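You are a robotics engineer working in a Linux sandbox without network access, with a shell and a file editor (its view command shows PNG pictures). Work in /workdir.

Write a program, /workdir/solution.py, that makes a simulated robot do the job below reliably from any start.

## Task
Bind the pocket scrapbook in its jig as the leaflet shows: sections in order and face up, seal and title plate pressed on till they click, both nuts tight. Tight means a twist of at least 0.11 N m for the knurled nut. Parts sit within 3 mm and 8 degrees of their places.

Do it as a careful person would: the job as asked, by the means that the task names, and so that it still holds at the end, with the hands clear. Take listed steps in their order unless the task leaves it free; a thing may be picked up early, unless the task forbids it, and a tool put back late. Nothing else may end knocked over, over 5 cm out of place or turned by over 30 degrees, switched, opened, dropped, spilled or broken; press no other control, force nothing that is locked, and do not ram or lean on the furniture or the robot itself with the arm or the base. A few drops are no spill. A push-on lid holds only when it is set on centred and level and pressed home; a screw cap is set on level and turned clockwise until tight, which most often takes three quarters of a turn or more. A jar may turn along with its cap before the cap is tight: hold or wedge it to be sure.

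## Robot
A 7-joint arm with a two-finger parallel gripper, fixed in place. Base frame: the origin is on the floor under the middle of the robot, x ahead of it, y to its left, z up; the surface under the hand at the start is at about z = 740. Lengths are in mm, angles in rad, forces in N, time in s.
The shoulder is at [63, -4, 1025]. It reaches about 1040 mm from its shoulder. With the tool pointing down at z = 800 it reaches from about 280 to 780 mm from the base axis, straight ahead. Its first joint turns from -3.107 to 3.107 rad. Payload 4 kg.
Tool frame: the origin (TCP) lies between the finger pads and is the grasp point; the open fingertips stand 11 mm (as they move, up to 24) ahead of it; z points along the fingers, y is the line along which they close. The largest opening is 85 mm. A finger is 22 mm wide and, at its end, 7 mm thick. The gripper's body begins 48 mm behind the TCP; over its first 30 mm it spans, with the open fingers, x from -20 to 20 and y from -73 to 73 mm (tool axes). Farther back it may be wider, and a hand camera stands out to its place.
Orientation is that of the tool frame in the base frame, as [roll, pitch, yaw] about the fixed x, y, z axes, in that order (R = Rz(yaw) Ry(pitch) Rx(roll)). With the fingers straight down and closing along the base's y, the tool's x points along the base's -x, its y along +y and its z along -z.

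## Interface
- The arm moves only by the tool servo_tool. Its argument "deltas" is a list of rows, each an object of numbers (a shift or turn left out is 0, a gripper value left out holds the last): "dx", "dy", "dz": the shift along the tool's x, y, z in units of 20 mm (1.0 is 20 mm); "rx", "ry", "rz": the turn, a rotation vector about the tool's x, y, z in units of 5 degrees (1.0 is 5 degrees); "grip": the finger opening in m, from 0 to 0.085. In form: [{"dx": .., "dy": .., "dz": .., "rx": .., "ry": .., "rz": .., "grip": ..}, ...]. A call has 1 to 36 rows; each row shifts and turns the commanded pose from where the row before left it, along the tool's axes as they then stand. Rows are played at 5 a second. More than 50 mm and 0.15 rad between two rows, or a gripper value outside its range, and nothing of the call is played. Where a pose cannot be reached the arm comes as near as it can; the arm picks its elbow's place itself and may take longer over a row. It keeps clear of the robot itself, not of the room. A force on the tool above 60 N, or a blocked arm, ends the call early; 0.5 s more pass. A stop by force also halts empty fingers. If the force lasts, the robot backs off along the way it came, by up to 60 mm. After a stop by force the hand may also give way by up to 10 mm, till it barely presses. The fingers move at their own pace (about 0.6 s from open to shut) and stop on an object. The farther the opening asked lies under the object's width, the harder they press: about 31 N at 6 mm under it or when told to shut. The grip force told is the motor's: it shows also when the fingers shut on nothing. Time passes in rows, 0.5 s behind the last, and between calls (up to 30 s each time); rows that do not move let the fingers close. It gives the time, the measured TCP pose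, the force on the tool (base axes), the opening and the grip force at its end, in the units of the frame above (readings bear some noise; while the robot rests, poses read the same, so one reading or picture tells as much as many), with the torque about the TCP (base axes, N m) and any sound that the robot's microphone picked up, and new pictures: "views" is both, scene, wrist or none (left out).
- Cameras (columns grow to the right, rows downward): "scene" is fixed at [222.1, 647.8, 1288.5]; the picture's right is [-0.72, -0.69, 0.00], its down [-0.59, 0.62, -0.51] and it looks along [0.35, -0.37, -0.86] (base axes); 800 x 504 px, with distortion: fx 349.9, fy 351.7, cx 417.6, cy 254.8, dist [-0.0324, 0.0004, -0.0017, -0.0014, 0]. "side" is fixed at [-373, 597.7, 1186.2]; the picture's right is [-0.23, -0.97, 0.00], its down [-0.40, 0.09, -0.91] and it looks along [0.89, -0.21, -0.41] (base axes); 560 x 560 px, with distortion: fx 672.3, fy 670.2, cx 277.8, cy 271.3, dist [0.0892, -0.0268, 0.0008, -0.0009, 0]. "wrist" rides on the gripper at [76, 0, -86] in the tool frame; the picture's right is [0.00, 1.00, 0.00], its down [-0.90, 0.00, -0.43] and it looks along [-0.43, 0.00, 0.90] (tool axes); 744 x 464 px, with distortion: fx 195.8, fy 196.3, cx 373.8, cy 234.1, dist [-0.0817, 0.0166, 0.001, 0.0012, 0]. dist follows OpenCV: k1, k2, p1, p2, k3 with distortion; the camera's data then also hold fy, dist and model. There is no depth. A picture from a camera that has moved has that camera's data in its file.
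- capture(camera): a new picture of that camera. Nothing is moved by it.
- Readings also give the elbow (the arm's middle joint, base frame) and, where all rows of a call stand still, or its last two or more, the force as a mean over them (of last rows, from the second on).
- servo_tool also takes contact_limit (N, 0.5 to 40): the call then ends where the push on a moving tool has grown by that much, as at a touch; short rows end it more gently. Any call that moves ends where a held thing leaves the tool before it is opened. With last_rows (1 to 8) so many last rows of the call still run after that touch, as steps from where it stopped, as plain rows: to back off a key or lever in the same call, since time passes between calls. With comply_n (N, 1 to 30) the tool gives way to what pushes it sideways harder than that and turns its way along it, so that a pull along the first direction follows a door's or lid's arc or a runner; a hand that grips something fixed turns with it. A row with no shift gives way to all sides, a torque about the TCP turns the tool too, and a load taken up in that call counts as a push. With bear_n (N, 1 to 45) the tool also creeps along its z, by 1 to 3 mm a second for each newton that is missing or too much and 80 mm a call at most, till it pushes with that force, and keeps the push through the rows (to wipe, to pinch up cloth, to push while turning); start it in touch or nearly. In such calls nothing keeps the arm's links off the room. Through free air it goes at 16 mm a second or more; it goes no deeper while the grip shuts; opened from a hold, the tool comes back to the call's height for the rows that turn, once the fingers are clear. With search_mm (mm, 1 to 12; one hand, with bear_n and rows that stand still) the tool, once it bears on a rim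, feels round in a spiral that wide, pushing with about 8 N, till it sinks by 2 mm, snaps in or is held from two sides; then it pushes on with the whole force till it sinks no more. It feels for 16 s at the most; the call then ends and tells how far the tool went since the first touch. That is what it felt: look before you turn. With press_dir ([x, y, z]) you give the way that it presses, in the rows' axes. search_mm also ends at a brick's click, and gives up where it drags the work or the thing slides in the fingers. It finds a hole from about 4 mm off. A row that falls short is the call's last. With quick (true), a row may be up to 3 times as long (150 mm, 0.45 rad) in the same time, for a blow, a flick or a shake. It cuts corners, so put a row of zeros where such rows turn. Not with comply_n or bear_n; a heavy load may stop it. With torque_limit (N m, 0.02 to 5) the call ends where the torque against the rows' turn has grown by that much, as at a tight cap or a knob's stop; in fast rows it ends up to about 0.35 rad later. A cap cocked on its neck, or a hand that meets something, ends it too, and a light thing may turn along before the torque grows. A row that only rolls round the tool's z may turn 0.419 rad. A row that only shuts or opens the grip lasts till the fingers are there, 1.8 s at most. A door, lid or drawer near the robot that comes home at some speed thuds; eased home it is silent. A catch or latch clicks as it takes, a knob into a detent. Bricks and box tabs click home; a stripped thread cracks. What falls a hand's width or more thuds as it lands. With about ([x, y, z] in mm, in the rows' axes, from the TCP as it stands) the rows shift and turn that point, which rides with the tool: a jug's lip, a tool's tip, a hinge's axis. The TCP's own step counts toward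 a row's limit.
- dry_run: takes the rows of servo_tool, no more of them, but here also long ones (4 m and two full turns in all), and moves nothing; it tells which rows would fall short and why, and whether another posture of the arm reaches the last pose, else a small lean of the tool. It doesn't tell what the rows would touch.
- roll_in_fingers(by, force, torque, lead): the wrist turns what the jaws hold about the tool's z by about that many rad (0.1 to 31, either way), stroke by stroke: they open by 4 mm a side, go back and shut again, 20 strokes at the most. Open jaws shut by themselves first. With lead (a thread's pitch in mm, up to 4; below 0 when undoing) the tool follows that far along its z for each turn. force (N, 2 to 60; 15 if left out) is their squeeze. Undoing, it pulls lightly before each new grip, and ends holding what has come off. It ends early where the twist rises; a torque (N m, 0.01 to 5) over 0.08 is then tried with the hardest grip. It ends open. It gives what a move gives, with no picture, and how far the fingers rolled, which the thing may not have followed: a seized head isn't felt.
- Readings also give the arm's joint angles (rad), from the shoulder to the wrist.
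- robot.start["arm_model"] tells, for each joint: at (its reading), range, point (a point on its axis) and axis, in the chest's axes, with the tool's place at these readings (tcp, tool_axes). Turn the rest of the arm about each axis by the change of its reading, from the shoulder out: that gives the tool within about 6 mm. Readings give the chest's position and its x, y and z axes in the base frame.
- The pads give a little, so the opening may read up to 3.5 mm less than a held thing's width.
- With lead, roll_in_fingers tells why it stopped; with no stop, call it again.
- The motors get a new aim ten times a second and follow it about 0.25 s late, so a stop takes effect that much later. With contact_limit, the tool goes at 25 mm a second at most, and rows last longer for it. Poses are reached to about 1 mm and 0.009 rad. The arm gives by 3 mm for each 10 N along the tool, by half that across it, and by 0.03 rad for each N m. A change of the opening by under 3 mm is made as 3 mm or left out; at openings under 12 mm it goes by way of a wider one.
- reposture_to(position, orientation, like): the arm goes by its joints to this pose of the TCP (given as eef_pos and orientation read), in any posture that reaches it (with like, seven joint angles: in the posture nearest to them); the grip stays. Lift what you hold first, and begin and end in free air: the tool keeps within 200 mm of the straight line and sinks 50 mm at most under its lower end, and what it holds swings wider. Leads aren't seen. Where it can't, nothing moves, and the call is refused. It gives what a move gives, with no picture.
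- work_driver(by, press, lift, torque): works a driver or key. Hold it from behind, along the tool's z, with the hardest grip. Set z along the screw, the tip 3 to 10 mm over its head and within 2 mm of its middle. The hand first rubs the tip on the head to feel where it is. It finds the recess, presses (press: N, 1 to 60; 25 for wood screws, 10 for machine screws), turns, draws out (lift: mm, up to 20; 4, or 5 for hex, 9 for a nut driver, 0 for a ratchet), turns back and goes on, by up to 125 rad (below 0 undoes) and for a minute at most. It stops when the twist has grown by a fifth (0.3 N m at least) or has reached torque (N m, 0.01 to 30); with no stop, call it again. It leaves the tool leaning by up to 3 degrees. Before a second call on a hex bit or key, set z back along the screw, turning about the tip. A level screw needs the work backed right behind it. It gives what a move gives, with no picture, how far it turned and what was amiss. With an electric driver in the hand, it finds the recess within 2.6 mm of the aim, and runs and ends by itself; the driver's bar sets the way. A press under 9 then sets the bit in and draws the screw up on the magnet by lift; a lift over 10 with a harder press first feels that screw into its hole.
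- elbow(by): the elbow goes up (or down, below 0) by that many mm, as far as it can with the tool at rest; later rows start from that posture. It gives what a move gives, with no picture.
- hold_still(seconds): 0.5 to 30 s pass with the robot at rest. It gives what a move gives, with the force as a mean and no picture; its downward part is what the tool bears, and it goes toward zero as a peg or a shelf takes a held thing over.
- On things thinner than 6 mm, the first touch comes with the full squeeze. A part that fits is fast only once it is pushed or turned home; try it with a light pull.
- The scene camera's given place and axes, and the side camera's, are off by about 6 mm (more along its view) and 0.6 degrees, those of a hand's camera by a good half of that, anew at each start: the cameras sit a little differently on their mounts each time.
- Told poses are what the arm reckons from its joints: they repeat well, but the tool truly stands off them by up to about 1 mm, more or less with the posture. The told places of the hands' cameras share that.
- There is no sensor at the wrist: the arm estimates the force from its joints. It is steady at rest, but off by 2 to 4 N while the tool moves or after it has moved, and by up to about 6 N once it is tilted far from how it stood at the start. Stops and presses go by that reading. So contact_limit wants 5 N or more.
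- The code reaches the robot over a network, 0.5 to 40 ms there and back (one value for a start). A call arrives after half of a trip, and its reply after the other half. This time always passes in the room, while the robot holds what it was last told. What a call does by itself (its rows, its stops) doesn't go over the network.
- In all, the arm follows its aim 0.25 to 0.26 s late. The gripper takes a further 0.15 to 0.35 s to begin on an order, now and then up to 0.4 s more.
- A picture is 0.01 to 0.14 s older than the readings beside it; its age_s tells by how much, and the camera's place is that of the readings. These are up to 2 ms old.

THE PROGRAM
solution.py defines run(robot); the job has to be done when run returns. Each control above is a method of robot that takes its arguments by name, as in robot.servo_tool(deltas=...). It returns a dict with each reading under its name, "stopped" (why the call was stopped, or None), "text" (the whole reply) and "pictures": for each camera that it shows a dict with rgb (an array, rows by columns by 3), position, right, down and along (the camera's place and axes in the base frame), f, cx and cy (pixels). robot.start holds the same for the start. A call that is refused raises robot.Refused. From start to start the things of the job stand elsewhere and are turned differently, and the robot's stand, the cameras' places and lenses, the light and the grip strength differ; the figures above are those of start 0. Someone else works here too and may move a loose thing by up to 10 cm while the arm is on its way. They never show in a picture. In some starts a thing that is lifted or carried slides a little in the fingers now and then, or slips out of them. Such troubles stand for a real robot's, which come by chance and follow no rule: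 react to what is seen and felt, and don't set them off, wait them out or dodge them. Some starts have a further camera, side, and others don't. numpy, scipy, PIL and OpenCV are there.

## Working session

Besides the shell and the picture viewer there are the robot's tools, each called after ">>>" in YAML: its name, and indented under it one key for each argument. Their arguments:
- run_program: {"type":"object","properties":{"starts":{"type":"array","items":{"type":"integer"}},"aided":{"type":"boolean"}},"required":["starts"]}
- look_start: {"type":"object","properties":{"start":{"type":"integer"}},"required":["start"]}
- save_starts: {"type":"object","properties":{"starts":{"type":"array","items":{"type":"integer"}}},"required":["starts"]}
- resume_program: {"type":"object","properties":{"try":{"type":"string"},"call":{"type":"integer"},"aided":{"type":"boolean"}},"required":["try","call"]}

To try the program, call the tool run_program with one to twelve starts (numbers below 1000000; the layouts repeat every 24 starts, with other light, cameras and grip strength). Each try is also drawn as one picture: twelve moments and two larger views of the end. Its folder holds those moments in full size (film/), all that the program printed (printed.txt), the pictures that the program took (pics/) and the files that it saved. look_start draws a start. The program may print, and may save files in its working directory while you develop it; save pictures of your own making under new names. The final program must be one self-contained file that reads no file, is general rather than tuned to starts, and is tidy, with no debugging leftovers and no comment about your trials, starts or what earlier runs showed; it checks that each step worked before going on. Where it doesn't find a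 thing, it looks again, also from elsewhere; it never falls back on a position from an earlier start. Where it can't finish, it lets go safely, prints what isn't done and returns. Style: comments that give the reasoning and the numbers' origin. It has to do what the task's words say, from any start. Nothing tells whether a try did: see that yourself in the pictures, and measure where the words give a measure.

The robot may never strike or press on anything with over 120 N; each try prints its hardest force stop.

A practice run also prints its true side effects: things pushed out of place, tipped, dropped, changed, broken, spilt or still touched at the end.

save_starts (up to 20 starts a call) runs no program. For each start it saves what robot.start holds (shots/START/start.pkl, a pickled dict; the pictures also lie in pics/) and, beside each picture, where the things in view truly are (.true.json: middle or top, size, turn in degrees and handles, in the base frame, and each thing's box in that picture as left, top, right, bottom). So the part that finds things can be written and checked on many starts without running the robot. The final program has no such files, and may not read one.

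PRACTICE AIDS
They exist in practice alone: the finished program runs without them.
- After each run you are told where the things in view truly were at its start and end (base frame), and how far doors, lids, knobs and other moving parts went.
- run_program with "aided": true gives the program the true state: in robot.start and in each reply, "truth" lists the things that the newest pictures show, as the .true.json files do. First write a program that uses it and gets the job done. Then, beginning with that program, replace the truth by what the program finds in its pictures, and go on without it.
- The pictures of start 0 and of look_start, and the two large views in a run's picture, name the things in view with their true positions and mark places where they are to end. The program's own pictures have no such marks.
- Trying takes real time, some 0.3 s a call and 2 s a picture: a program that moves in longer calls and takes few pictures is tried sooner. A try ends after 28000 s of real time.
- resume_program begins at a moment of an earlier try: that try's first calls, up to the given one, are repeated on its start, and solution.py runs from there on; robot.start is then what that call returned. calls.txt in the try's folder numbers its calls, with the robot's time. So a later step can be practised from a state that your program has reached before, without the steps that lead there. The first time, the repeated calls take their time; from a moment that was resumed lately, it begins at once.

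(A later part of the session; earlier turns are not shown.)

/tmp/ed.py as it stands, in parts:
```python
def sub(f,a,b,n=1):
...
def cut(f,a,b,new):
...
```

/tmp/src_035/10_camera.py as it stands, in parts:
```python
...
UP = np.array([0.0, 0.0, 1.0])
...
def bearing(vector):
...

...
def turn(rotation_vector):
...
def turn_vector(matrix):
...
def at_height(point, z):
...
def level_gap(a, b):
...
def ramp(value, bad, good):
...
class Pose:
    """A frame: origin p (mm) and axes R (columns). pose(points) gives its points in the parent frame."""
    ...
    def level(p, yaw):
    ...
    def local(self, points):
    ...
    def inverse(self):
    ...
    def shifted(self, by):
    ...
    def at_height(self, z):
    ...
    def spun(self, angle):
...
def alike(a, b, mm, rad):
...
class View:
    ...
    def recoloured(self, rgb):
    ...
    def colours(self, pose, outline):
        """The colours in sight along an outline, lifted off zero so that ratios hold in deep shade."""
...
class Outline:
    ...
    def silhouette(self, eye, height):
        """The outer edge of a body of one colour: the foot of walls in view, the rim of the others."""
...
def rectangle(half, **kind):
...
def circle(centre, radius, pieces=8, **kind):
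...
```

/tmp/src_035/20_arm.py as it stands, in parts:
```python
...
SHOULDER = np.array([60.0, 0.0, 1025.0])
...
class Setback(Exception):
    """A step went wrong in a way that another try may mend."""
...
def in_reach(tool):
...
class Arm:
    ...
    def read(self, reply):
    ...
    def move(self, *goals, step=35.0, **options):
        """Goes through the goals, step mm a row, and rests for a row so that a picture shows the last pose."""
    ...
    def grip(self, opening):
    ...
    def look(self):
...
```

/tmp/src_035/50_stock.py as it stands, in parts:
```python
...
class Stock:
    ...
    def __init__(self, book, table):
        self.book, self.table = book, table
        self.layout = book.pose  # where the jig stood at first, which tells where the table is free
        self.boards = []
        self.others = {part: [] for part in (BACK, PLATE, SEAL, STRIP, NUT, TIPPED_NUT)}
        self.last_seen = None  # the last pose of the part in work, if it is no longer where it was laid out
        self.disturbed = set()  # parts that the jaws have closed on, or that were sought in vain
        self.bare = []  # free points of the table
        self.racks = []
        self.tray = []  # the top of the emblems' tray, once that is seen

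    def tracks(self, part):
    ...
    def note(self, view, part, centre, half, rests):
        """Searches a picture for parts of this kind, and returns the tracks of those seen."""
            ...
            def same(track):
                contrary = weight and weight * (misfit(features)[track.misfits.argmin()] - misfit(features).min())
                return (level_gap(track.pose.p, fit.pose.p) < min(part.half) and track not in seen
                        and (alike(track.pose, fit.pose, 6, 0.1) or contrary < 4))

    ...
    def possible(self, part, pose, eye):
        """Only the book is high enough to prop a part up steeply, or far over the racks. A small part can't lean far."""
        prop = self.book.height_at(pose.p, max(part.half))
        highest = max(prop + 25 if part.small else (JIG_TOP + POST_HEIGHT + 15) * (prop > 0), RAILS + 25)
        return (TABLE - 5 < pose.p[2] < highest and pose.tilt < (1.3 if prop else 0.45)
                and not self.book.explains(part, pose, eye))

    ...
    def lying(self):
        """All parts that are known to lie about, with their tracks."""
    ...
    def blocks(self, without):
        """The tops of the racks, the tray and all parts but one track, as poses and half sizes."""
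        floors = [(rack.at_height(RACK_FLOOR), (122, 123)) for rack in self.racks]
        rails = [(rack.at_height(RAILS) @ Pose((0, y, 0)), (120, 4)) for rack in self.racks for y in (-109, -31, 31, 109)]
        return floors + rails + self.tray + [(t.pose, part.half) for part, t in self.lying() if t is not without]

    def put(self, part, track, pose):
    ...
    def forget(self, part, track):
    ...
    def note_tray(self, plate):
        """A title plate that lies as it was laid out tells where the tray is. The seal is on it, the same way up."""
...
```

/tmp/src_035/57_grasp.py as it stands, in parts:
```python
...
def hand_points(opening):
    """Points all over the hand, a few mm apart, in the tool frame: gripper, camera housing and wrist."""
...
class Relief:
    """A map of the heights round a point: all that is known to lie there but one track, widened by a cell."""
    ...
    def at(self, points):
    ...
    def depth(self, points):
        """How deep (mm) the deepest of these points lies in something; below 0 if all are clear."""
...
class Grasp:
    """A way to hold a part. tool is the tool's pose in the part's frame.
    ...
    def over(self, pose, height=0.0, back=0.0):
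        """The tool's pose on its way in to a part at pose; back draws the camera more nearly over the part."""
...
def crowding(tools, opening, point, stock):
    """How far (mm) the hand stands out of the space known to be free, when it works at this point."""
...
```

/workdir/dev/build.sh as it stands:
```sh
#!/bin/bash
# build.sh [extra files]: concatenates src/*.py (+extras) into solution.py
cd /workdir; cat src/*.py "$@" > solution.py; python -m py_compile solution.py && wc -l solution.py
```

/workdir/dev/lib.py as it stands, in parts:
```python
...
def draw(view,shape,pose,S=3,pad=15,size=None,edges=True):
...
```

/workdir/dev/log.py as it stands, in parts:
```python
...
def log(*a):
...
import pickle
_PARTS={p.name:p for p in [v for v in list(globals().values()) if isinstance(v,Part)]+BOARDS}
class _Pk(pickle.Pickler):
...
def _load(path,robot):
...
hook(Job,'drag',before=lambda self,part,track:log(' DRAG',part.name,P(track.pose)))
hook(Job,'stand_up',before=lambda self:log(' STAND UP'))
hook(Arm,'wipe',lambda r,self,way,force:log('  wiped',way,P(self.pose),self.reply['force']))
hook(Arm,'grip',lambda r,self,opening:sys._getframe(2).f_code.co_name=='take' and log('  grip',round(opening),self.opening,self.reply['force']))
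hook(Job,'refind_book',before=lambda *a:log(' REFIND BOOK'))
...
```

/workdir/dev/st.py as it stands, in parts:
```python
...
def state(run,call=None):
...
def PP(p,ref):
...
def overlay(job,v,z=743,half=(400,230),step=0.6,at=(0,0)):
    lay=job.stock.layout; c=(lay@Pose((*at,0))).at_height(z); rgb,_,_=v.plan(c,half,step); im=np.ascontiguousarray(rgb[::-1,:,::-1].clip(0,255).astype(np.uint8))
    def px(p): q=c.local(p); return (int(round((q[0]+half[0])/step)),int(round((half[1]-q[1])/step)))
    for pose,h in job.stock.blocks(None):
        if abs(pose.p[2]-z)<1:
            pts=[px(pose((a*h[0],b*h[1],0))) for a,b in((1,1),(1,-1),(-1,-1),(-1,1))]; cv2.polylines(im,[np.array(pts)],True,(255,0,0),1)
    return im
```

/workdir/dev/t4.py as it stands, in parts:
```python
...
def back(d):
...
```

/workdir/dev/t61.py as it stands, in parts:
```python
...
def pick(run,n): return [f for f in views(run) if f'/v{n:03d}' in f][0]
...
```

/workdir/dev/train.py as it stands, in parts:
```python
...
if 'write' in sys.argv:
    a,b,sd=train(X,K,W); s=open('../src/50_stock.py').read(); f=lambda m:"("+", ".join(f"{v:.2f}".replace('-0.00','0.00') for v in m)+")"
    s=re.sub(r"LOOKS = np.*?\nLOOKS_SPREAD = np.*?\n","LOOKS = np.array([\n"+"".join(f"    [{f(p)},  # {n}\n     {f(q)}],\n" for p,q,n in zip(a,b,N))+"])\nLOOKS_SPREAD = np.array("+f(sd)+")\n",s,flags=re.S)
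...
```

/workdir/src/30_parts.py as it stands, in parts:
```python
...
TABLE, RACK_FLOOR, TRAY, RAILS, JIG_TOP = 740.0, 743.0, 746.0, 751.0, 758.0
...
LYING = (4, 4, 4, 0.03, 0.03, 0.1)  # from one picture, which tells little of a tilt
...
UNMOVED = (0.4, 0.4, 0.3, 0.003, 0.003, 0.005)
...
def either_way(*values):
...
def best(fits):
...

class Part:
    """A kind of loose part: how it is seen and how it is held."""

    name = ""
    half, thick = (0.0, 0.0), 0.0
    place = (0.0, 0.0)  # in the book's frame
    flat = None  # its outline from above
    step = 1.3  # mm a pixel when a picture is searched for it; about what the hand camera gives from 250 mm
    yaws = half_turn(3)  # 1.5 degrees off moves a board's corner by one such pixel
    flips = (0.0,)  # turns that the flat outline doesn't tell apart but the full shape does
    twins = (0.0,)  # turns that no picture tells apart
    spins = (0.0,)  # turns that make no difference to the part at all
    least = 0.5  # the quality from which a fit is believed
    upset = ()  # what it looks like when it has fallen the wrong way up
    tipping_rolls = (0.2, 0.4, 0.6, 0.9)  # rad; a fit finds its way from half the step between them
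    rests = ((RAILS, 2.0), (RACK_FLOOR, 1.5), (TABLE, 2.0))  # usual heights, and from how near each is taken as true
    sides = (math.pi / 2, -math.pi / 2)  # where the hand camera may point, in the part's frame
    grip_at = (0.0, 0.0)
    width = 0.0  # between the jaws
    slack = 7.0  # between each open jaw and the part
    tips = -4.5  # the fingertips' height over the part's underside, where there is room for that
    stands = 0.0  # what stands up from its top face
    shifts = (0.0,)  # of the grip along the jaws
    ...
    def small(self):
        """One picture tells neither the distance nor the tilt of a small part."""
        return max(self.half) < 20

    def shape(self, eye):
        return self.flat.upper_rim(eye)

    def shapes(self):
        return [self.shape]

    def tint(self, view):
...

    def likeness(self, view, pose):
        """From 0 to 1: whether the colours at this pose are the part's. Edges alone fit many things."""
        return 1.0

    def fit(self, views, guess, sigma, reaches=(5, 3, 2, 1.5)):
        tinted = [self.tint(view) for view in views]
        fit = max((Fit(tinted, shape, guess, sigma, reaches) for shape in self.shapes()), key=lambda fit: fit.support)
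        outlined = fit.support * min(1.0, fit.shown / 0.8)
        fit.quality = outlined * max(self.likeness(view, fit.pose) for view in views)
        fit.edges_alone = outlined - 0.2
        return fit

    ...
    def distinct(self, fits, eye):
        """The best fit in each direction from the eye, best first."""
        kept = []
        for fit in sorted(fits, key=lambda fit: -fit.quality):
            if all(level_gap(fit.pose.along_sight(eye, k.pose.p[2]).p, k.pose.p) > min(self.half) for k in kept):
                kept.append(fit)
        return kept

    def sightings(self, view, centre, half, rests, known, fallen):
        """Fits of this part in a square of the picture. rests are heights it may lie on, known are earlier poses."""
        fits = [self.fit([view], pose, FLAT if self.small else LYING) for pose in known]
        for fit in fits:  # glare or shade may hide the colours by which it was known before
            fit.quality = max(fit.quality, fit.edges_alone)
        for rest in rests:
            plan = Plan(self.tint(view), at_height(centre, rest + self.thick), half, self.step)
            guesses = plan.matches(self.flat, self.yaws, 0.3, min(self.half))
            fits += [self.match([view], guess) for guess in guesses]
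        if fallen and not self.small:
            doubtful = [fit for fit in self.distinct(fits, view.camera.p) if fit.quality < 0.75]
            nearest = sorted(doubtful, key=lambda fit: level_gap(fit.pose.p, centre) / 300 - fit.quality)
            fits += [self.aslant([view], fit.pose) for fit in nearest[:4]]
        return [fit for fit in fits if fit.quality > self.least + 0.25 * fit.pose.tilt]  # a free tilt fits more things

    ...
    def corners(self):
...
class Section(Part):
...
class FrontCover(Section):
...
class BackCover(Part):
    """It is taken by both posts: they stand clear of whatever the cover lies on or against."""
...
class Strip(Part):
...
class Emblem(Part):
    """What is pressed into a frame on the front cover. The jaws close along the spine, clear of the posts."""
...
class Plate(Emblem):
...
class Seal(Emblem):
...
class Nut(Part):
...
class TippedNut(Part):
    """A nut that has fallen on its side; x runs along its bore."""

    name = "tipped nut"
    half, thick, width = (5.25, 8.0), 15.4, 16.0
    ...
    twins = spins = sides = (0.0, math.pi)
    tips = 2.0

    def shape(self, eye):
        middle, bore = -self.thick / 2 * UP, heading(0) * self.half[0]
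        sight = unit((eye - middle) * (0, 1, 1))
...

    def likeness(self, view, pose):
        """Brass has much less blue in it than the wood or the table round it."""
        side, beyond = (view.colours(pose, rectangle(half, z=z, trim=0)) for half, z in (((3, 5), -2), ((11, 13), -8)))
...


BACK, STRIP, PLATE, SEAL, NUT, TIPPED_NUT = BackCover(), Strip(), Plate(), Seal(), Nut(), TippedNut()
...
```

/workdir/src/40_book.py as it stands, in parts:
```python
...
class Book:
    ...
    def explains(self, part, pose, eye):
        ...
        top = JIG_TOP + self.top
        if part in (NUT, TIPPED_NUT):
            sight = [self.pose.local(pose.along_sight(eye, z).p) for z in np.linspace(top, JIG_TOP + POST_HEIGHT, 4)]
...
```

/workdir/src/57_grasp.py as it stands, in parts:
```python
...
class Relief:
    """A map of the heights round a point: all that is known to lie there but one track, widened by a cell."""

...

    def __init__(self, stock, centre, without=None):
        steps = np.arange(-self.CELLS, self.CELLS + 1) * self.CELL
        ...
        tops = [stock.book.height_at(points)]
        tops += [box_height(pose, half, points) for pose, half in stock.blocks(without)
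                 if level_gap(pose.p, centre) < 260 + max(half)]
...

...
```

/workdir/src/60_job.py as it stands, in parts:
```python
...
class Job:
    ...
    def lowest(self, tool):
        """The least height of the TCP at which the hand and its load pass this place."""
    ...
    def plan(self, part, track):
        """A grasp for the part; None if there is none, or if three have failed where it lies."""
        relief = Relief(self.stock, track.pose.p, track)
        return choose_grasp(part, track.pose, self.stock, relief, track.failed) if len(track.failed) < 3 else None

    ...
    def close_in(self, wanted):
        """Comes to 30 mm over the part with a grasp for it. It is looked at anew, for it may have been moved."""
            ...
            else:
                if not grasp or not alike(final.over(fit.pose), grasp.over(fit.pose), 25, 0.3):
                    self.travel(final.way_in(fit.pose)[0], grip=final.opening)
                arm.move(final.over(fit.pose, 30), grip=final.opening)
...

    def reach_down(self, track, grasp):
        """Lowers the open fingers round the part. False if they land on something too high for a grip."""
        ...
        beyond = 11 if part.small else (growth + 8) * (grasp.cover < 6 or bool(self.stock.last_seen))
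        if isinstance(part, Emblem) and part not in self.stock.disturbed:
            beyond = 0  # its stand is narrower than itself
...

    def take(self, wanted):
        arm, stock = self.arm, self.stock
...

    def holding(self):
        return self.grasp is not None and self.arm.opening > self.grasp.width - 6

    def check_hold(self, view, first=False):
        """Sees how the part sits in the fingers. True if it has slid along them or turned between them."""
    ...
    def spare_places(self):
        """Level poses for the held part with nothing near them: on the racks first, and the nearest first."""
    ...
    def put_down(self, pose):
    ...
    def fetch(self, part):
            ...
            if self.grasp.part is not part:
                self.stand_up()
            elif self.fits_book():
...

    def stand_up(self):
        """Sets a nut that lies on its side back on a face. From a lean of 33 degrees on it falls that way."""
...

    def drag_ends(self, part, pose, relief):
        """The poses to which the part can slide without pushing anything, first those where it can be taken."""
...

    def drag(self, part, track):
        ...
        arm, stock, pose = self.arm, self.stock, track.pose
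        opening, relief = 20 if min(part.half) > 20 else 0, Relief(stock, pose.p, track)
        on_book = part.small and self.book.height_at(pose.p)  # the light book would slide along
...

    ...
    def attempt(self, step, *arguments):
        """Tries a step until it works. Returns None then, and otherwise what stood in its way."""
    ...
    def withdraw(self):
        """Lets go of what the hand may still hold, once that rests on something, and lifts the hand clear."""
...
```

```bash
cd /workdir && python - <<'E'
import sys; sys.path.insert(0,'/tmp')
from ed import *
P='30_parts.py'
sub(P,'''    upset = ()  # what it looks like when it has fallen the wrong way up
''','''    upset = ()  # its form when it has fallen the wrong way up
    lean = None  # of such a form: the turn (about the jaws' length, about their line) from which it falls back
''')
sub(P,'''        return max(self.half) < 20

''','''        return max(self.half) < 20

    @property
    def spacing(self):
        """Sightings nearer together than this are of the same thing."""
        return max(min(self.half), 6.0)

''')
sub(P,'k.pose.p) > min(self.half) for k in kept','k.pose.p) > self.spacing for k in kept')
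sub(P,'self.yaws, 0.3, min(self.half))','self.yaws, 0.3, self.spacing)')
sub('50_stock.py','< min(part.half) and track','< part.spacing and track')
sub(P,'''class Part:
    """A kind''','''def brassiness(face, beyond):
    """From 0 to 1, given colours on a thing and round it. Brass has much less blue in it than the wood or the table."""
    blue, round_about = np.percentile(face[:, 2] / face[:, 0], 40), np.percentile(beyond[:, 2] / beyond[:, 0], 25)
    return ramp(blue / round_about, 0.95, 0.7) * ramp(np.median(face[:, 1] / face[:, 0]), 0.4, 0.55)


class Part:
    """A kind''')
cut(P,'''        """Brass has much less blue in it than the wood or the table round it."""''',None,'''        return brassiness(view.colours(pose, rectangle((3, 5), z=-2, trim=0)),
                          view.colours(pose, rectangle((11, 13), z=-8, trim=0)))


class StripOnEdge(Part):
    name = "brass strip on its edge"
    half, thick, width, slack = (1.5, 51.0), 16.0, 3.0, 5.0
    flat = rectangle((4, 51))  # seen from aside, it covers more than its own width
    twins = spins = (0.0, math.pi)
    tipping_rolls = ()
    tips = 9.0
    shifts, rolls, most_level_roll = Strip.shifts, Strip.rolls, Strip.most_level_roll
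    lean = (0.45, 0.0)  # it stays up to 0.19

    def shape(self, eye):
        return rectangle(self.half, sign=1).silhouette(eye, self.thick)

    def tint(self, view):
        """Brass shows dark, and the rails of the racks vanish."""
        share = (view.rgb[..., 2:] + 8) / (view.rgb[..., :1] + 8)
        return view.recoloured(np.repeat(300 * np.clip(share, 0.1, 0.7), 3, -1))

    def match(self, views, guess):
        return best(self.fit(views, guess @ Pose((aside, 0, 0)), LYING) for aside in either_way(6, 12))

    def likeness(self, view, pose):
        """It is known by the face that is turned to the eye; from above, neither is in sight."""
        way = np.sign(pose.local(view.camera.p)[0])
        face = pose @ Pose((way * self.half[0], 0, -self.thick / 2), turn((0, way * math.pi / 2, 0)))
        return max(STRIP.likeness(view, face), 0.4)


class FaceDown(Part):
    """An emblem that shows its plain brass back."""

    step = 0.9
    slack, tips = Emblem.slack, Emblem.tips
    least = 0.55
    lean = (0.0, 2.04)  # on its edge it stays up to 1.8

    def __init__(self, emblem, outline, spins):
        self.name, self.half, self.thick, self.width = f"overturned {emblem.name}", emblem.half, emblem.thick, emblem.width
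        self.outline, self.flat, self.yaws = outline, outline(0), emblem.yaws
        self.twins = self.spins = self.sides = spins

    def likeness(self, view, pose):
        face, beyond = (view.colours(pose, self.outline(margin)) for margin in (-5, 3))
        return brassiness(face, beyond)


BACK, STRIP, PLATE, SEAL, NUT = BackCover(), Strip(), Plate(), Seal(), Nut()
STRIP.upset, NUT.upset = (StripOnEdge(),), (TippedNut(),)
PLATE.upset = (FaceDown(PLATE, lambda margin: rectangle(np.add(PLATE.half, margin), piece=4, trim=1), PLATE.twins),)
SEAL.upset = (FaceDown(SEAL, lambda margin: circle((0, 0, 0), SEAL.half[0] + margin, 16), NUT.spins),)
# In the leaflet's order.
BOARDS = [Section(name + " section") for name in (
    "road map", "marbled", "ledger", "bus ticket", "postage", "music", "blue patterned", "moth", "dictionary",
    "shell")] + [FrontCover("front cover")]
''')
sub(P,'''    tips = 2.0

''','''    tips = 2.0
    lean = (0.0, 1.05)  # it stays up to 0.58

''')
sub(P,'''    def likeness(self, view, pose):
        """A white label with dark lettering''','''    def reading(self, view, pose):
        """How well the picture matches its word: over 0.4 if it is the plate, and some 0.25 less if turned round."""
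        word = cv2.putText(np.zeros((80, 400), np.float32), "TRAVELS", (10, 60), cv2.FONT_HERSHEY_SIMPLEX, 2, 1.0, 3)
        word = word[word.any(1)][::-1, slice(*np.flatnonzero(word.any(0))[[0, -1]])]
        word = np.pad(cv2.resize(word, (86, 17), interpolation=cv2.INTER_AREA), 2)  # 21.5 by 4.25 mm
        ink = -np.log(np.maximum(view.plan(pose, (15, 5), 0.25)[0].mean(-1), 0) + 10)
        strokes = [cv2.GaussianBlur(picture, (0, 0), 1.8) - cv2.GaussianBlur(picture, (0, 0), 5) for picture in (ink, word)]
        return cv2.matchTemplate(*strokes, cv2.TM_CCOEFF_NORMED).max()

    def locate(self, views, guess):
        fit = super().locate(views, guess)
        reading, turned = max((np.mean([self.reading(view, fit.pose.spun(t)) for view in views]), t) for t in self.twins)
        fit.pose = fit.pose.spun(turned)
        if reading < 0.3:
            fit.quality = fit.edges_alone = 0.0
        return fit

    def likeness(self, view, pose):
        """A white label with dark lettering''')
sub(P,"# turns that no picture tells apart","# turns that pictures from afar don't tell apart")
sub('40_book.py','if part in (NUT, TIPPED_NUT):','if part in (NUT, *NUT.upset):')
S='50_stock.py'
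sub(S,'{part: [] for part in (BACK, PLATE, SEAL, STRIP, NUT, TIPPED_NUT)}','{form: [] for part in (BACK, PLATE, SEAL, STRIP, NUT) for form in (part, *part.upset)}')
sub(S,'''        """The tops of the racks, the tray and all parts but one track, as poses and half sizes."""
''','''        """The tops of the racks, the tray and the parts, as poses and half sizes, but for what was seen at one place."""
''')
sub(S,'''        return floors + rails + self.tray + [(t.pose, part.half) for part, t in self.lying() if t is not without]
''','''        parts = [(track.pose, part.half) for part, track in self.lying() if level_gap(track.pose.p, without) > 8]
        return floors + rails + self.tray + parts
''')
G='57_grasp.py'
sub(G,'''all that is known to lie there but one track, widened by a cell."""''','''all that is known to lie there but the part at that point, widened by a cell."""''')
sub(G,'def __init__(self, stock, centre, without=None):','def __init__(self, stock, centre):')
sub(G,'stock.blocks(without)','stock.blocks(centre)')
J='60_job.py'
sub(J,'Relief(self.stock, track.pose.p, track)','Relief(self.stock, track.pose.p)')
sub(J,'Relief(stock, pose.p, track)','Relief(stock, pose.p)')
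sub(J,'''                if not grasp or not alike(final.over(fit.pose), grasp.over(fit.pose), 25, 0.3):
''','''                if not alike(final.over(fit.pose, 30), arm.aim, 25, 0.3):
''')
sub(J,'isinstance(part, Emblem) and part not in','part in (PLATE, SEAL) and part not in')
cut(J,'    def take(self, wanted):','    def holding(self):','''    def grip_on(self, track, grasp):
        """Shuts the fingers on the part that they stand over. False if they don't get round it."""
        arm = self.arm
        track.failed.append((grasp.over(track.pose), grasp.opening))
        if self.reach_down(track, grasp):
            arm.grip(grasp.width - 10)
            if max(grasp.width - 3.5, 1) < arm.opening < grasp.part.width + 2:
                return True
            arm.grip(grasp.opening)
        arm.move(grasp.over(track.pose, 40), step=15)
        return False

    def lift(self, track, grasp):
        arm, stock, part = self.arm, self.stock, grasp.part
        self.searched = []
        self.grasp, self.track, self.held = grasp, track, arm.pose.inverse() @ track.pose
        self.held.p[1] = grasp.tool.inverse().p[1]  # the jaws centre it
        self.seen = self.held
        stock.forget(part, track)
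        if part is PLATE and part not in stock.disturbed:
            stock.note_tray(track.pose)
        stock.disturbed.add(part)
        self.check_hold(arm.look(), first=True)
        arm.move(arm.aim.at_height(max(self.lowest(arm.aim), arm.aim.p[2] + 8)), step=10)

    def take(self, part):
        for _ in range(8):
            track, grasp = self.close_in(part)
            if self.grip_on(track, grasp):
                return self.lift(track, grasp)
        track.strikes += 1
        raise Setback(f"the fingers don't get round the {part.name}")

''')
sub(J,'self.stand_up()','self.set_right()')
cut(J,'    def stand_up(self):','    def drag_ends(','''    def roomy_place(self, lean, *other_holds):
        """A pose for the held part at a spare place, turned by lean, that leaves the hand room with each hold."""
        part, points = self.grasp.part, hand_points(self.grasp.opening)
        spare = 5 * (points[:, 2:] < -40) * UP  # the fingers may touch down, but nothing else
        for place in self.spare_places():
            relief, away = Relief(self.stock, place.p), bearing(place.p - SHOULDER)
            for degrees, sense in itertools.product(either_way(30, 60, 90, 120), (-1, 1)):
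                R = turn((away + math.radians(degrees)) * UP) @ turn(sense * np.r_[lean, 0]) @ turn(-self.grasp.side * UP)
                pose = Pose(place.p, R).shifted(relief.depth(Pose(place.p, R)(part.corners())) * UP)
                tools = [pose @ hold for hold in (self.held.inverse(), *other_holds)]
                lift = max(0.0, *(relief.depth(tool(points) - spare) for tool in tools))
                # A leaning part may fall the last few mm, as it has to fall over anyway.
                if (lift < (10 if any(lean) else 1) and crowding(tools, self.grasp.opening, place.p, self.stock) < 50
                        and all(in_reach(tool.shifted(rise * UP)) for tool in tools for rise in (0, 40))):
                    return pose.shifted(lift * UP)
        raise Setback(f"found no place to turn the {part.name}")

    def set_right(self):
        """Sets a part that has fallen the wrong way up down at such a lean that it falls the right way."""
        form, track = self.grasp.part, self.track
        if max(form.lean) > 1.3:  # over the table the hand leans by 1.25 rad at most, and by 0.8 toward its camera
            grasp = Grasp(form, self.grasp.side, -45, 0, 0, form.slack)
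            pose = self.roomy_place((0, 0), grasp.tool)
            self.put_down(pose)
            self.stock.put(form, track, pose)
            self.arm.move(grasp.over(pose, 30))
            if not self.grip_on(track, grasp):
                return
            self.lift(track, grasp)
        pose = self.roomy_place(form.lean)
        self.put_down(pose)
        self.stock.last_seen = pose

''')
E
sed -i "s/hook(Job,'stand_up',before=lambda self:log(' STAND UP'))/hook(Job,'set_right',before=lambda self:log(' SET RIGHT'))\nhook(Job,'roomy_place',lambda r,self,*a:log('  roomy',P(r),'tool',P(self.tool_for(r)),np.degrees(stance(self.tool_for(r))[0]).round()))/; s/f_code.co_name=='take'/f_code.co_name=='grip_on'/; s/if isinstance(v,Part)\]+BOARDS}/if isinstance(v,Part)]+BOARDS+[f for q in (STRIP,PLATE,SEAL,NUT) for f in q.upset]}/" dev/log.py
sed -i "s/if isinstance(v,Part)\]+BOARDS}/if isinstance(v,Part)]+BOARDS+[f for q in (STRIP,PLATE,SEAL,NUT) for f in q.upset]}/; s/blocks(None)/blocks(np.zeros(3))/" dev/st.py
grep -n TIPPED src/*.py dev/log.py; cat > dev/t129.py <<'E'
from st import *
def load(run,call=None):
    job=state(run,call)
    for p in (STRIP,PLATE,SEAL,NUT): job.stock.others.setdefault(p.upset[0],[])
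    return job
def scan(run,call,part,ns,half=270,rests=(TABLE,RAILS),forms=None):
    job=load(run,call); job.stock.last_seen=job.stock.layout
    for n in ns:
        v=lv(pick(run,n),None)
        for form in forms or (part,*part.upset):
            job.stock.others[form]=[]; t=time.time()
            r=job.stock.note(v,form,v.camera.p,half,rests)
            if r: print(n,form.name,[(PP(t.pose,job.stock.layout),round(float(t.quality),2)) for t in r],f'{time.time()-t:.1f}s',flush=True)
if __name__=='__main__':
    scan('035_start223',441,STRIP,[155,156,157,158,159,160,173,174,175,176,177,178,179,180],forms=STRIP.upset)
    scan('034_start213',488,PLATE,[165,166,167,170,172,173,174,175,176,177,178])
E
cd dev; python t129.py
```

```text
156 brass strip on its edge [('(31.1,117.9,755.7 y-88.1 t11.8)', 0.97)] 3.4s
176 brass strip on its edge [('(26.7,119.0,751.6 y89.3 t10.8)', 0.75)] 3.4s
178 brass strip on its edge [('(25.8,-13.8,775.5 y-0.4 t5.9)', 0.59)] 3.6s
165 title plate [('(47.9,-85.8,745.0 y-0.0 t0.0)', 0.56)] 1.9s
166 overturned title plate [('(48.9,-86.1,745.0 y1.0 t0.0)', 0.9), ('(-11.6,165.5,756.0 y-29.0 t0.0)', 0.85), ('(50.7,130.5,756.0 y-29.9 t0.0)', 0.71)] 1.6s
167 overturned title plate [('(-10.9,165.4,756.0 y-29.2 t0.0)', 0.88), ('(54.0,-87.5,756.1 y1.5 t0.0)', 0.76), ('(48.4,143.8,745.0 y-30.8 t0.0)', 0.61), ('(-106.8,153.3,745.0 y-47.5 t0.0)', 0.57)] 1.7s
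170 overturned title plate [('(-12.8,166.1,756.0 y-28.9 t0.0)', 0.83), ('(-45.8,95.1,745.0 y-89.4 t0.0)', 0.8), ('(49.6,131.0,756.0 y-29.5 t0.0)', 0.68)] 1.7s
174 overturned title plate [('(47.6,-85.6,745.0 y1.3 t0.0)', 0.87), ('(33.5,-85.0,756.0 y8.3 t0.0)', 0.63)] 1.7s
175 overturned title plate [('(51.1,134.1,745.0 y-30.7 t0.0)', 0.74)] 1.7s
176 overturned title plate [('(48.9,-87.7,745.0 y2.1 t0.0)', 0.83)] 1.7s
177 overturned title plate [('(54.6,-80.4,756.0 y3.4 t0.0)', 0.87), ('(-18.9,174.4,745.0 y-29.7 t0.0)', 0.63)] 1.7s
178 overturned title plate [('(47.8,-89.0,745.0 y1.7 t0.0)', 0.86), ('(50.7,136.6,745.0 y-29.8 t0.0)', 0.66)] 1.7s
```

```bash
cd /workdir/dev && cat > t130.py <<'E'
from t129 import *
job=load('035_start223',441); L=job.stock.layout; F=STRIP.upset[0]
g=L@Pose.level((29.5,117,-2),math.radians(91))
vs=[lv(pick('035_start223',n),None) for n in (155,156,157,158,159,173,174,175,176)]
f=F.fit(vs,g,(4,4,4,.03,.3,.1)); print(PP(f.pose,L),np.degrees(turn_vector(g.R.T@f.pose.R)),f.support,f.quality)
ims=[]
for v in vs:
    k=F.fit([v],f.pose,UNMOVED); print(np.round(f.pose.local(v.camera.p)),round(k.support,2),round(k.shown,2),round(F.likeness(v,f.pose),2))
    for w in(v,F.tint(v)):
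        im=draw(w,F.shape,f.pose,size=(400,260)); ims.append(cv2.copyMakeBorder(im,0,260-im.shape[0],0,400-im.shape[1],0))
cv2.imwrite('/workdir/view/a.png',np.vstack([np.hstack(ims[k:k+4]) for k in range(0,16,4)]))
E
python t130.py
```

```text
(30.0,116.0,749.4 y90.1 t3.4) [-0.99 -3.22 -0.96] 0.6062455696760911 0.24249822787043646
[-28.  25. 193.] 0.57 1.0 0.4
[-59.  70. 196.] 0.48 1.0 0.4
[ 21. -29. 188.] 0.64 1.0 0.4
[ 29.  -5. 193.] 0.74 1.0 0.4
[ 18.  -6. 201.] 0.64 1.0 0.4
[ -7.  54. 204.] 0.54 1.0 0.4
[ 37. -61. 198.] 0.76 1.0 0.4
[ 24.  24. 244.] 0.61 1.0 0.4
[ -50. -142.  245.] 0.74 1.0 0.4
```

View /workdir/view/a.png

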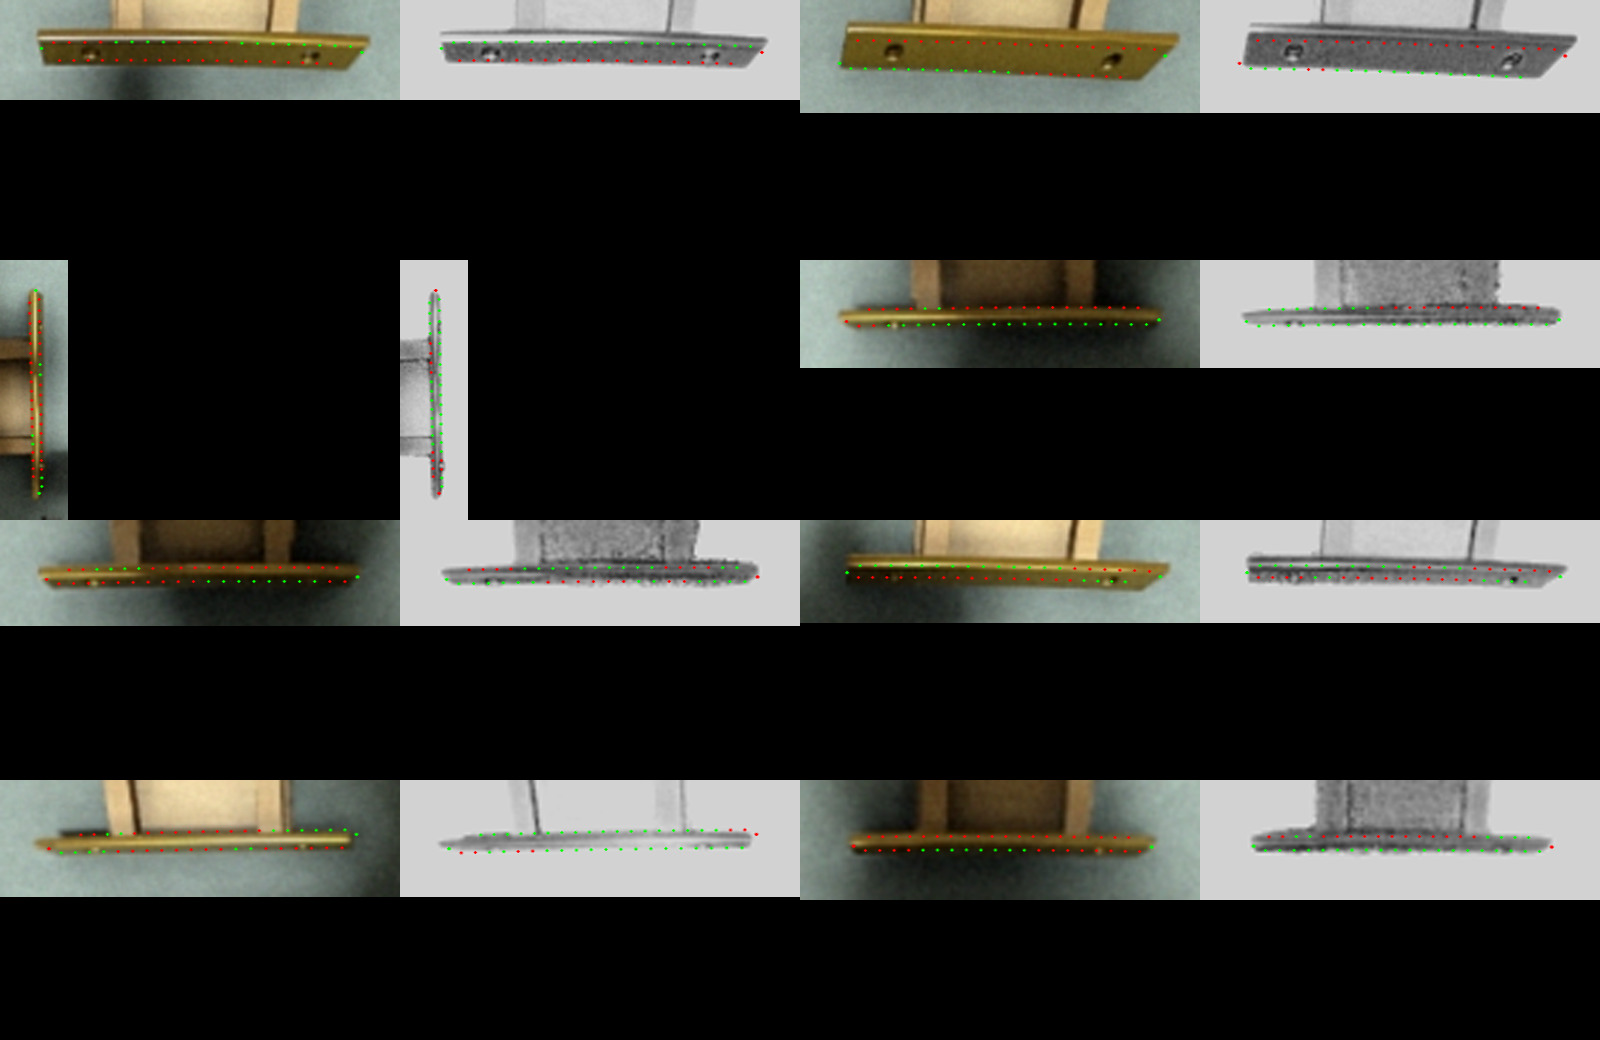

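```bash
cd /workdir && python - <<'E'
import sys; sys.path.insert(0,'/tmp')
from ed import *
P='30_parts.py'
sub(P,'''    tipping_rolls = (0.2,''','''    most_tilt = 0.45  # rad; what the racks or the jig can prop it up by
    tipping_rolls = (0.2,''')
sub('50_stock.py','(1.3 if prop else 0.45)','(1.3 if prop else part.most_tilt)')
cut(P,'class StripOnEdge','    def shape(self, eye):','''class StripOnEdge(Part):
    """The strip when it stands on a long edge, most likely leaning on something."""

    name = "brass strip on its edge"
    half, thick, width, slack = (1.5, 51.0), 16.0, 3.0, 6.0
    flat = rectangle((4, 51))  # seen from aside, it covers more than its own width
    twins = spins = (0.0, math.pi)
    least = 0.38
    most_tilt, tipping_rolls, rests = 0.9, (), ()
    tips = 9.0
    shifts, rolls, most_level_roll = Strip.shifts, Strip.rolls, Strip.most_level_roll
    lean = (0.45, 0.0)  # it stays up to 0.19

''')
sub(P,'''    def match(self, views, guess):
        return best(self.fit(views, guess @ Pose((aside, 0, 0)), LYING) for aside in either_way(6, 12))
''','''    def fit(self, views, guess, sigma, reaches=(5, 3, 2, 1.5)):
        return super().fit(views, guess, (*sigma[:4], 8 * sigma[4], sigma[5]), reaches)

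    def match(self, views, guess):
        return best(self.fit(views, guess @ Pose((aside, 0, 0), turn((0, roll, 0))), LYING)
                    for aside, roll in itertools.product(either_way(8), either_way(0.5)))
''')
sub(P,'return max(STRIP.likeness(view, face), 0.4)','return max(STRIP.likeness(view, face), 0.35)')
sub(P,'''        face, beyond = (view.colours(pose, self.outline(margin)) for margin in (-5, 3))
        return brassiness(face, beyond)
''','''        """Brass that ends on all sides, unlike the strip, and has no bore, unlike a nut."""
        rgb = cv2.GaussianBlur(view.plan(pose, np.multiply(self.half, 0.7), 1.0)[0].clip(0) + 8, (0, 0), 0.7)
        grey = np.log(rgb.mean(-1))
        rough = np.abs(grey - cv2.GaussianBlur(grey, (0, 0), 2)).max()
        return brassiness(rgb.reshape(-1, 3), view.colours(pose, self.outline(3)), 6) * ramp(rough, 0.3, 0.15)
''')
cut(P,'def brassiness','class Part:','''def brassiness(face, beyond, spared):
    """From 0 to 1. Brass has much less blue in it than the wood or table beyond, of which so many percent are spared."""
    blue, round_about = np.percentile(face[:, 2] / face[:, 0], 40), np.percentile(beyond[:, 2] / beyond[:, 0], spared)
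    return ramp(blue / round_about, 0.95, 0.7) * ramp(np.median(face[:, 1] / face[:, 0]), 0.4, 0.55)


''')
sub(P,'z=-8, trim=0)))','z=-8, trim=0)), 25)')
E
cd dev; python t129.py
```

```text
156 brass strip on its edge [('(31.0,119.1,752.9 y-89.9 t12.2)', 0.98)] 4.4s
176 brass strip on its edge [('(27.2,118.7,752.5 y89.3 t10.8)', 0.79)] 4.4s
180 brass strip on its edge [('(28.3,118.7,754.8 y-89.9 t11.7)', 0.87)] 3.9s
165 title plate [('(47.9,-85.8,745.0 y-0.0 t0.0)', 0.56)] 1.9s
166 overturned title plate [('(48.9,-86.1,745.0 y1.0 t0.0)', 0.68)] 1.7s
167 overturned title plate [('(54.0,-87.5,756.1 y1.5 t0.0)', 0.76)] 1.7s
174 overturned title plate [('(47.6,-85.6,745.0 y1.3 t0.0)', 0.87)] 1.7s
176 overturned title plate [('(48.9,-87.7,745.0 y2.1 t0.0)', 0.83)] 1.7s
177 overturned title plate [('(54.6,-80.4,756.0 y3.4 t0.0)', 0.87)] 1.8s
178 overturned title plate [('(45.7,-85.1,756.0 y1.3 t0.0)', 0.86)] 1.8s
```

```bash
cd /workdir && cat > dev/resume.py <<'E'


# ---- dev harness: goes on from a saved state
def _resume(robot,path):
    job=_load('/workdir/runs/'+path,robot); _J[0]=job
    for p in (STRIP,PLATE,SEAL,NUT): job.stock.others.setdefault(p.upset[0],[])
    job.arm.read(robot.hold_still(seconds=0.5)); job.arm.aim=job.arm.pose
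    return job
def _lost(job,part,at):
    job.stock.tracks(part).clear() if part is not NUT else None
    job.stock.disturbed.add(part); job.stock.last_seen=job.stock.layout@Pose.level(at[:3],at[3])
def _steps(job,*steps):
    for s in steps:
        t=job.attempt(*s); log('RESULT',t); print(t)
    job.withdraw()
def run(robot):
    try: _main(robot)
    except TooLong: log('TOO LONG'); print('too long')
    except Exception: log(traceback.format_exc()); print('EXCEPTION')
E
cat > /tmp/m.py <<'E'
def _main(robot):
    job=_resume(robot,'035_start223/state441.pkl'); _lost(job,STRIP,(30,116,5,1.57))
    _steps(job,(job.thread,STRIP))
E
bash dev/build.sh dev/log.py dev/resume.py /tmp/m.py
```

```text
2632 solution.py
```

>>> resume_program:
  try: "035_start223"
  call: 475

```text
start 223: the program ran to its end; ended at 1246 s after 216 calls; force stops 1, the hardest at 60 N; side effects: tj strip is still touched; picture: runs/036_start223/film.png
truly, at the start (base frame, mm): binding jig middle [361.0, 525.0, 751.0], turned 6.0 degrees; back cover middle [-43.0, 523.0, 774.0], turned 102.0 degrees; road map section middle [604.0, 518.0, 753.0], turned 1.0 degrees; marbled section middle [37.0, 395.0, 753.0], turned -3.0 degrees; ledger section middle [612.0, 379.0, 753.0], turned 5.0 degrees; bus ticket section middle [223.0, 522.0, 753.0], turned -5.0 degrees; postage section middle [691.0, 523.0, 753.0], turned 1.0 degrees; music section middle [125.0, 389.0, 753.0], turned -3.0 degrees; blue patterned section middle [516.0, 513.0, 753.0], turned 5.0 degrees; moth section middle [47.0, 535.0, 753.0], turned -5.0 degrees; dictionary section middle [699.0, 384.0, 753.0], turned 1.0 degrees; shell section middle [135.0, 528.0, 753.0], turned -3.0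 degrees; front cover middle [524.0, 374.0, 753.0], turned 3.0 degrees; brass spine strip middle [377.0, 655.0, 752.0], turned 94.0 degrees; bee seal medallion middle [358.0, 350.0, 754.0], turned 9.0 degrees; title plate middle [421.0, 361.0, 753.0], turned 9.0 degrees
truly, at the end (base frame, mm): binding jig middle [361.0, 525.0, 751.0], turned 6.0 degrees; back cover middle [361.0, 524.0, 789.0], turned 6.0 degrees; road map section middle [362.0, 525.0, 763.0], turned 6.0 degrees; marbled section middle [361.0, 525.0, 767.0], turned 6.0 degrees; ledger section middle [362.0, 524.0, 772.0], turned 6.0 degrees; bus ticket section middle [361.0, 524.0, 776.0], turned 7.0 degrees; postage section middle [361.0, 524.0, 781.0], turned 7.0 degrees; music section middle [361.0, 524.0, 785.0], turned 6.0 degrees; blue patterned section middle [361.0, 524.0, 789.0], turned 6.0 degrees; moth section middle [361.0, 524.0, 794.0], turned 7.0 degrees; dictionary section middle [361.0, 524.0, 798.0], turned 6.0 degrees; shell section middle [361.0, 525.0, 803.0], turned 7.0 degrees; front cover middle [361.0, 525.0, 807.0], turned 6.0 degrees; brass spine strip middle [519.0, 516.0, 758.0], turned -30.0 degrees; bee seal medallion middle [373.0, 502.0, 811.0], turned 6.0 degrees; title plate middle [368.0, 550.0, 811.0], turned 6.0 degrees
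EXCEPTION
```

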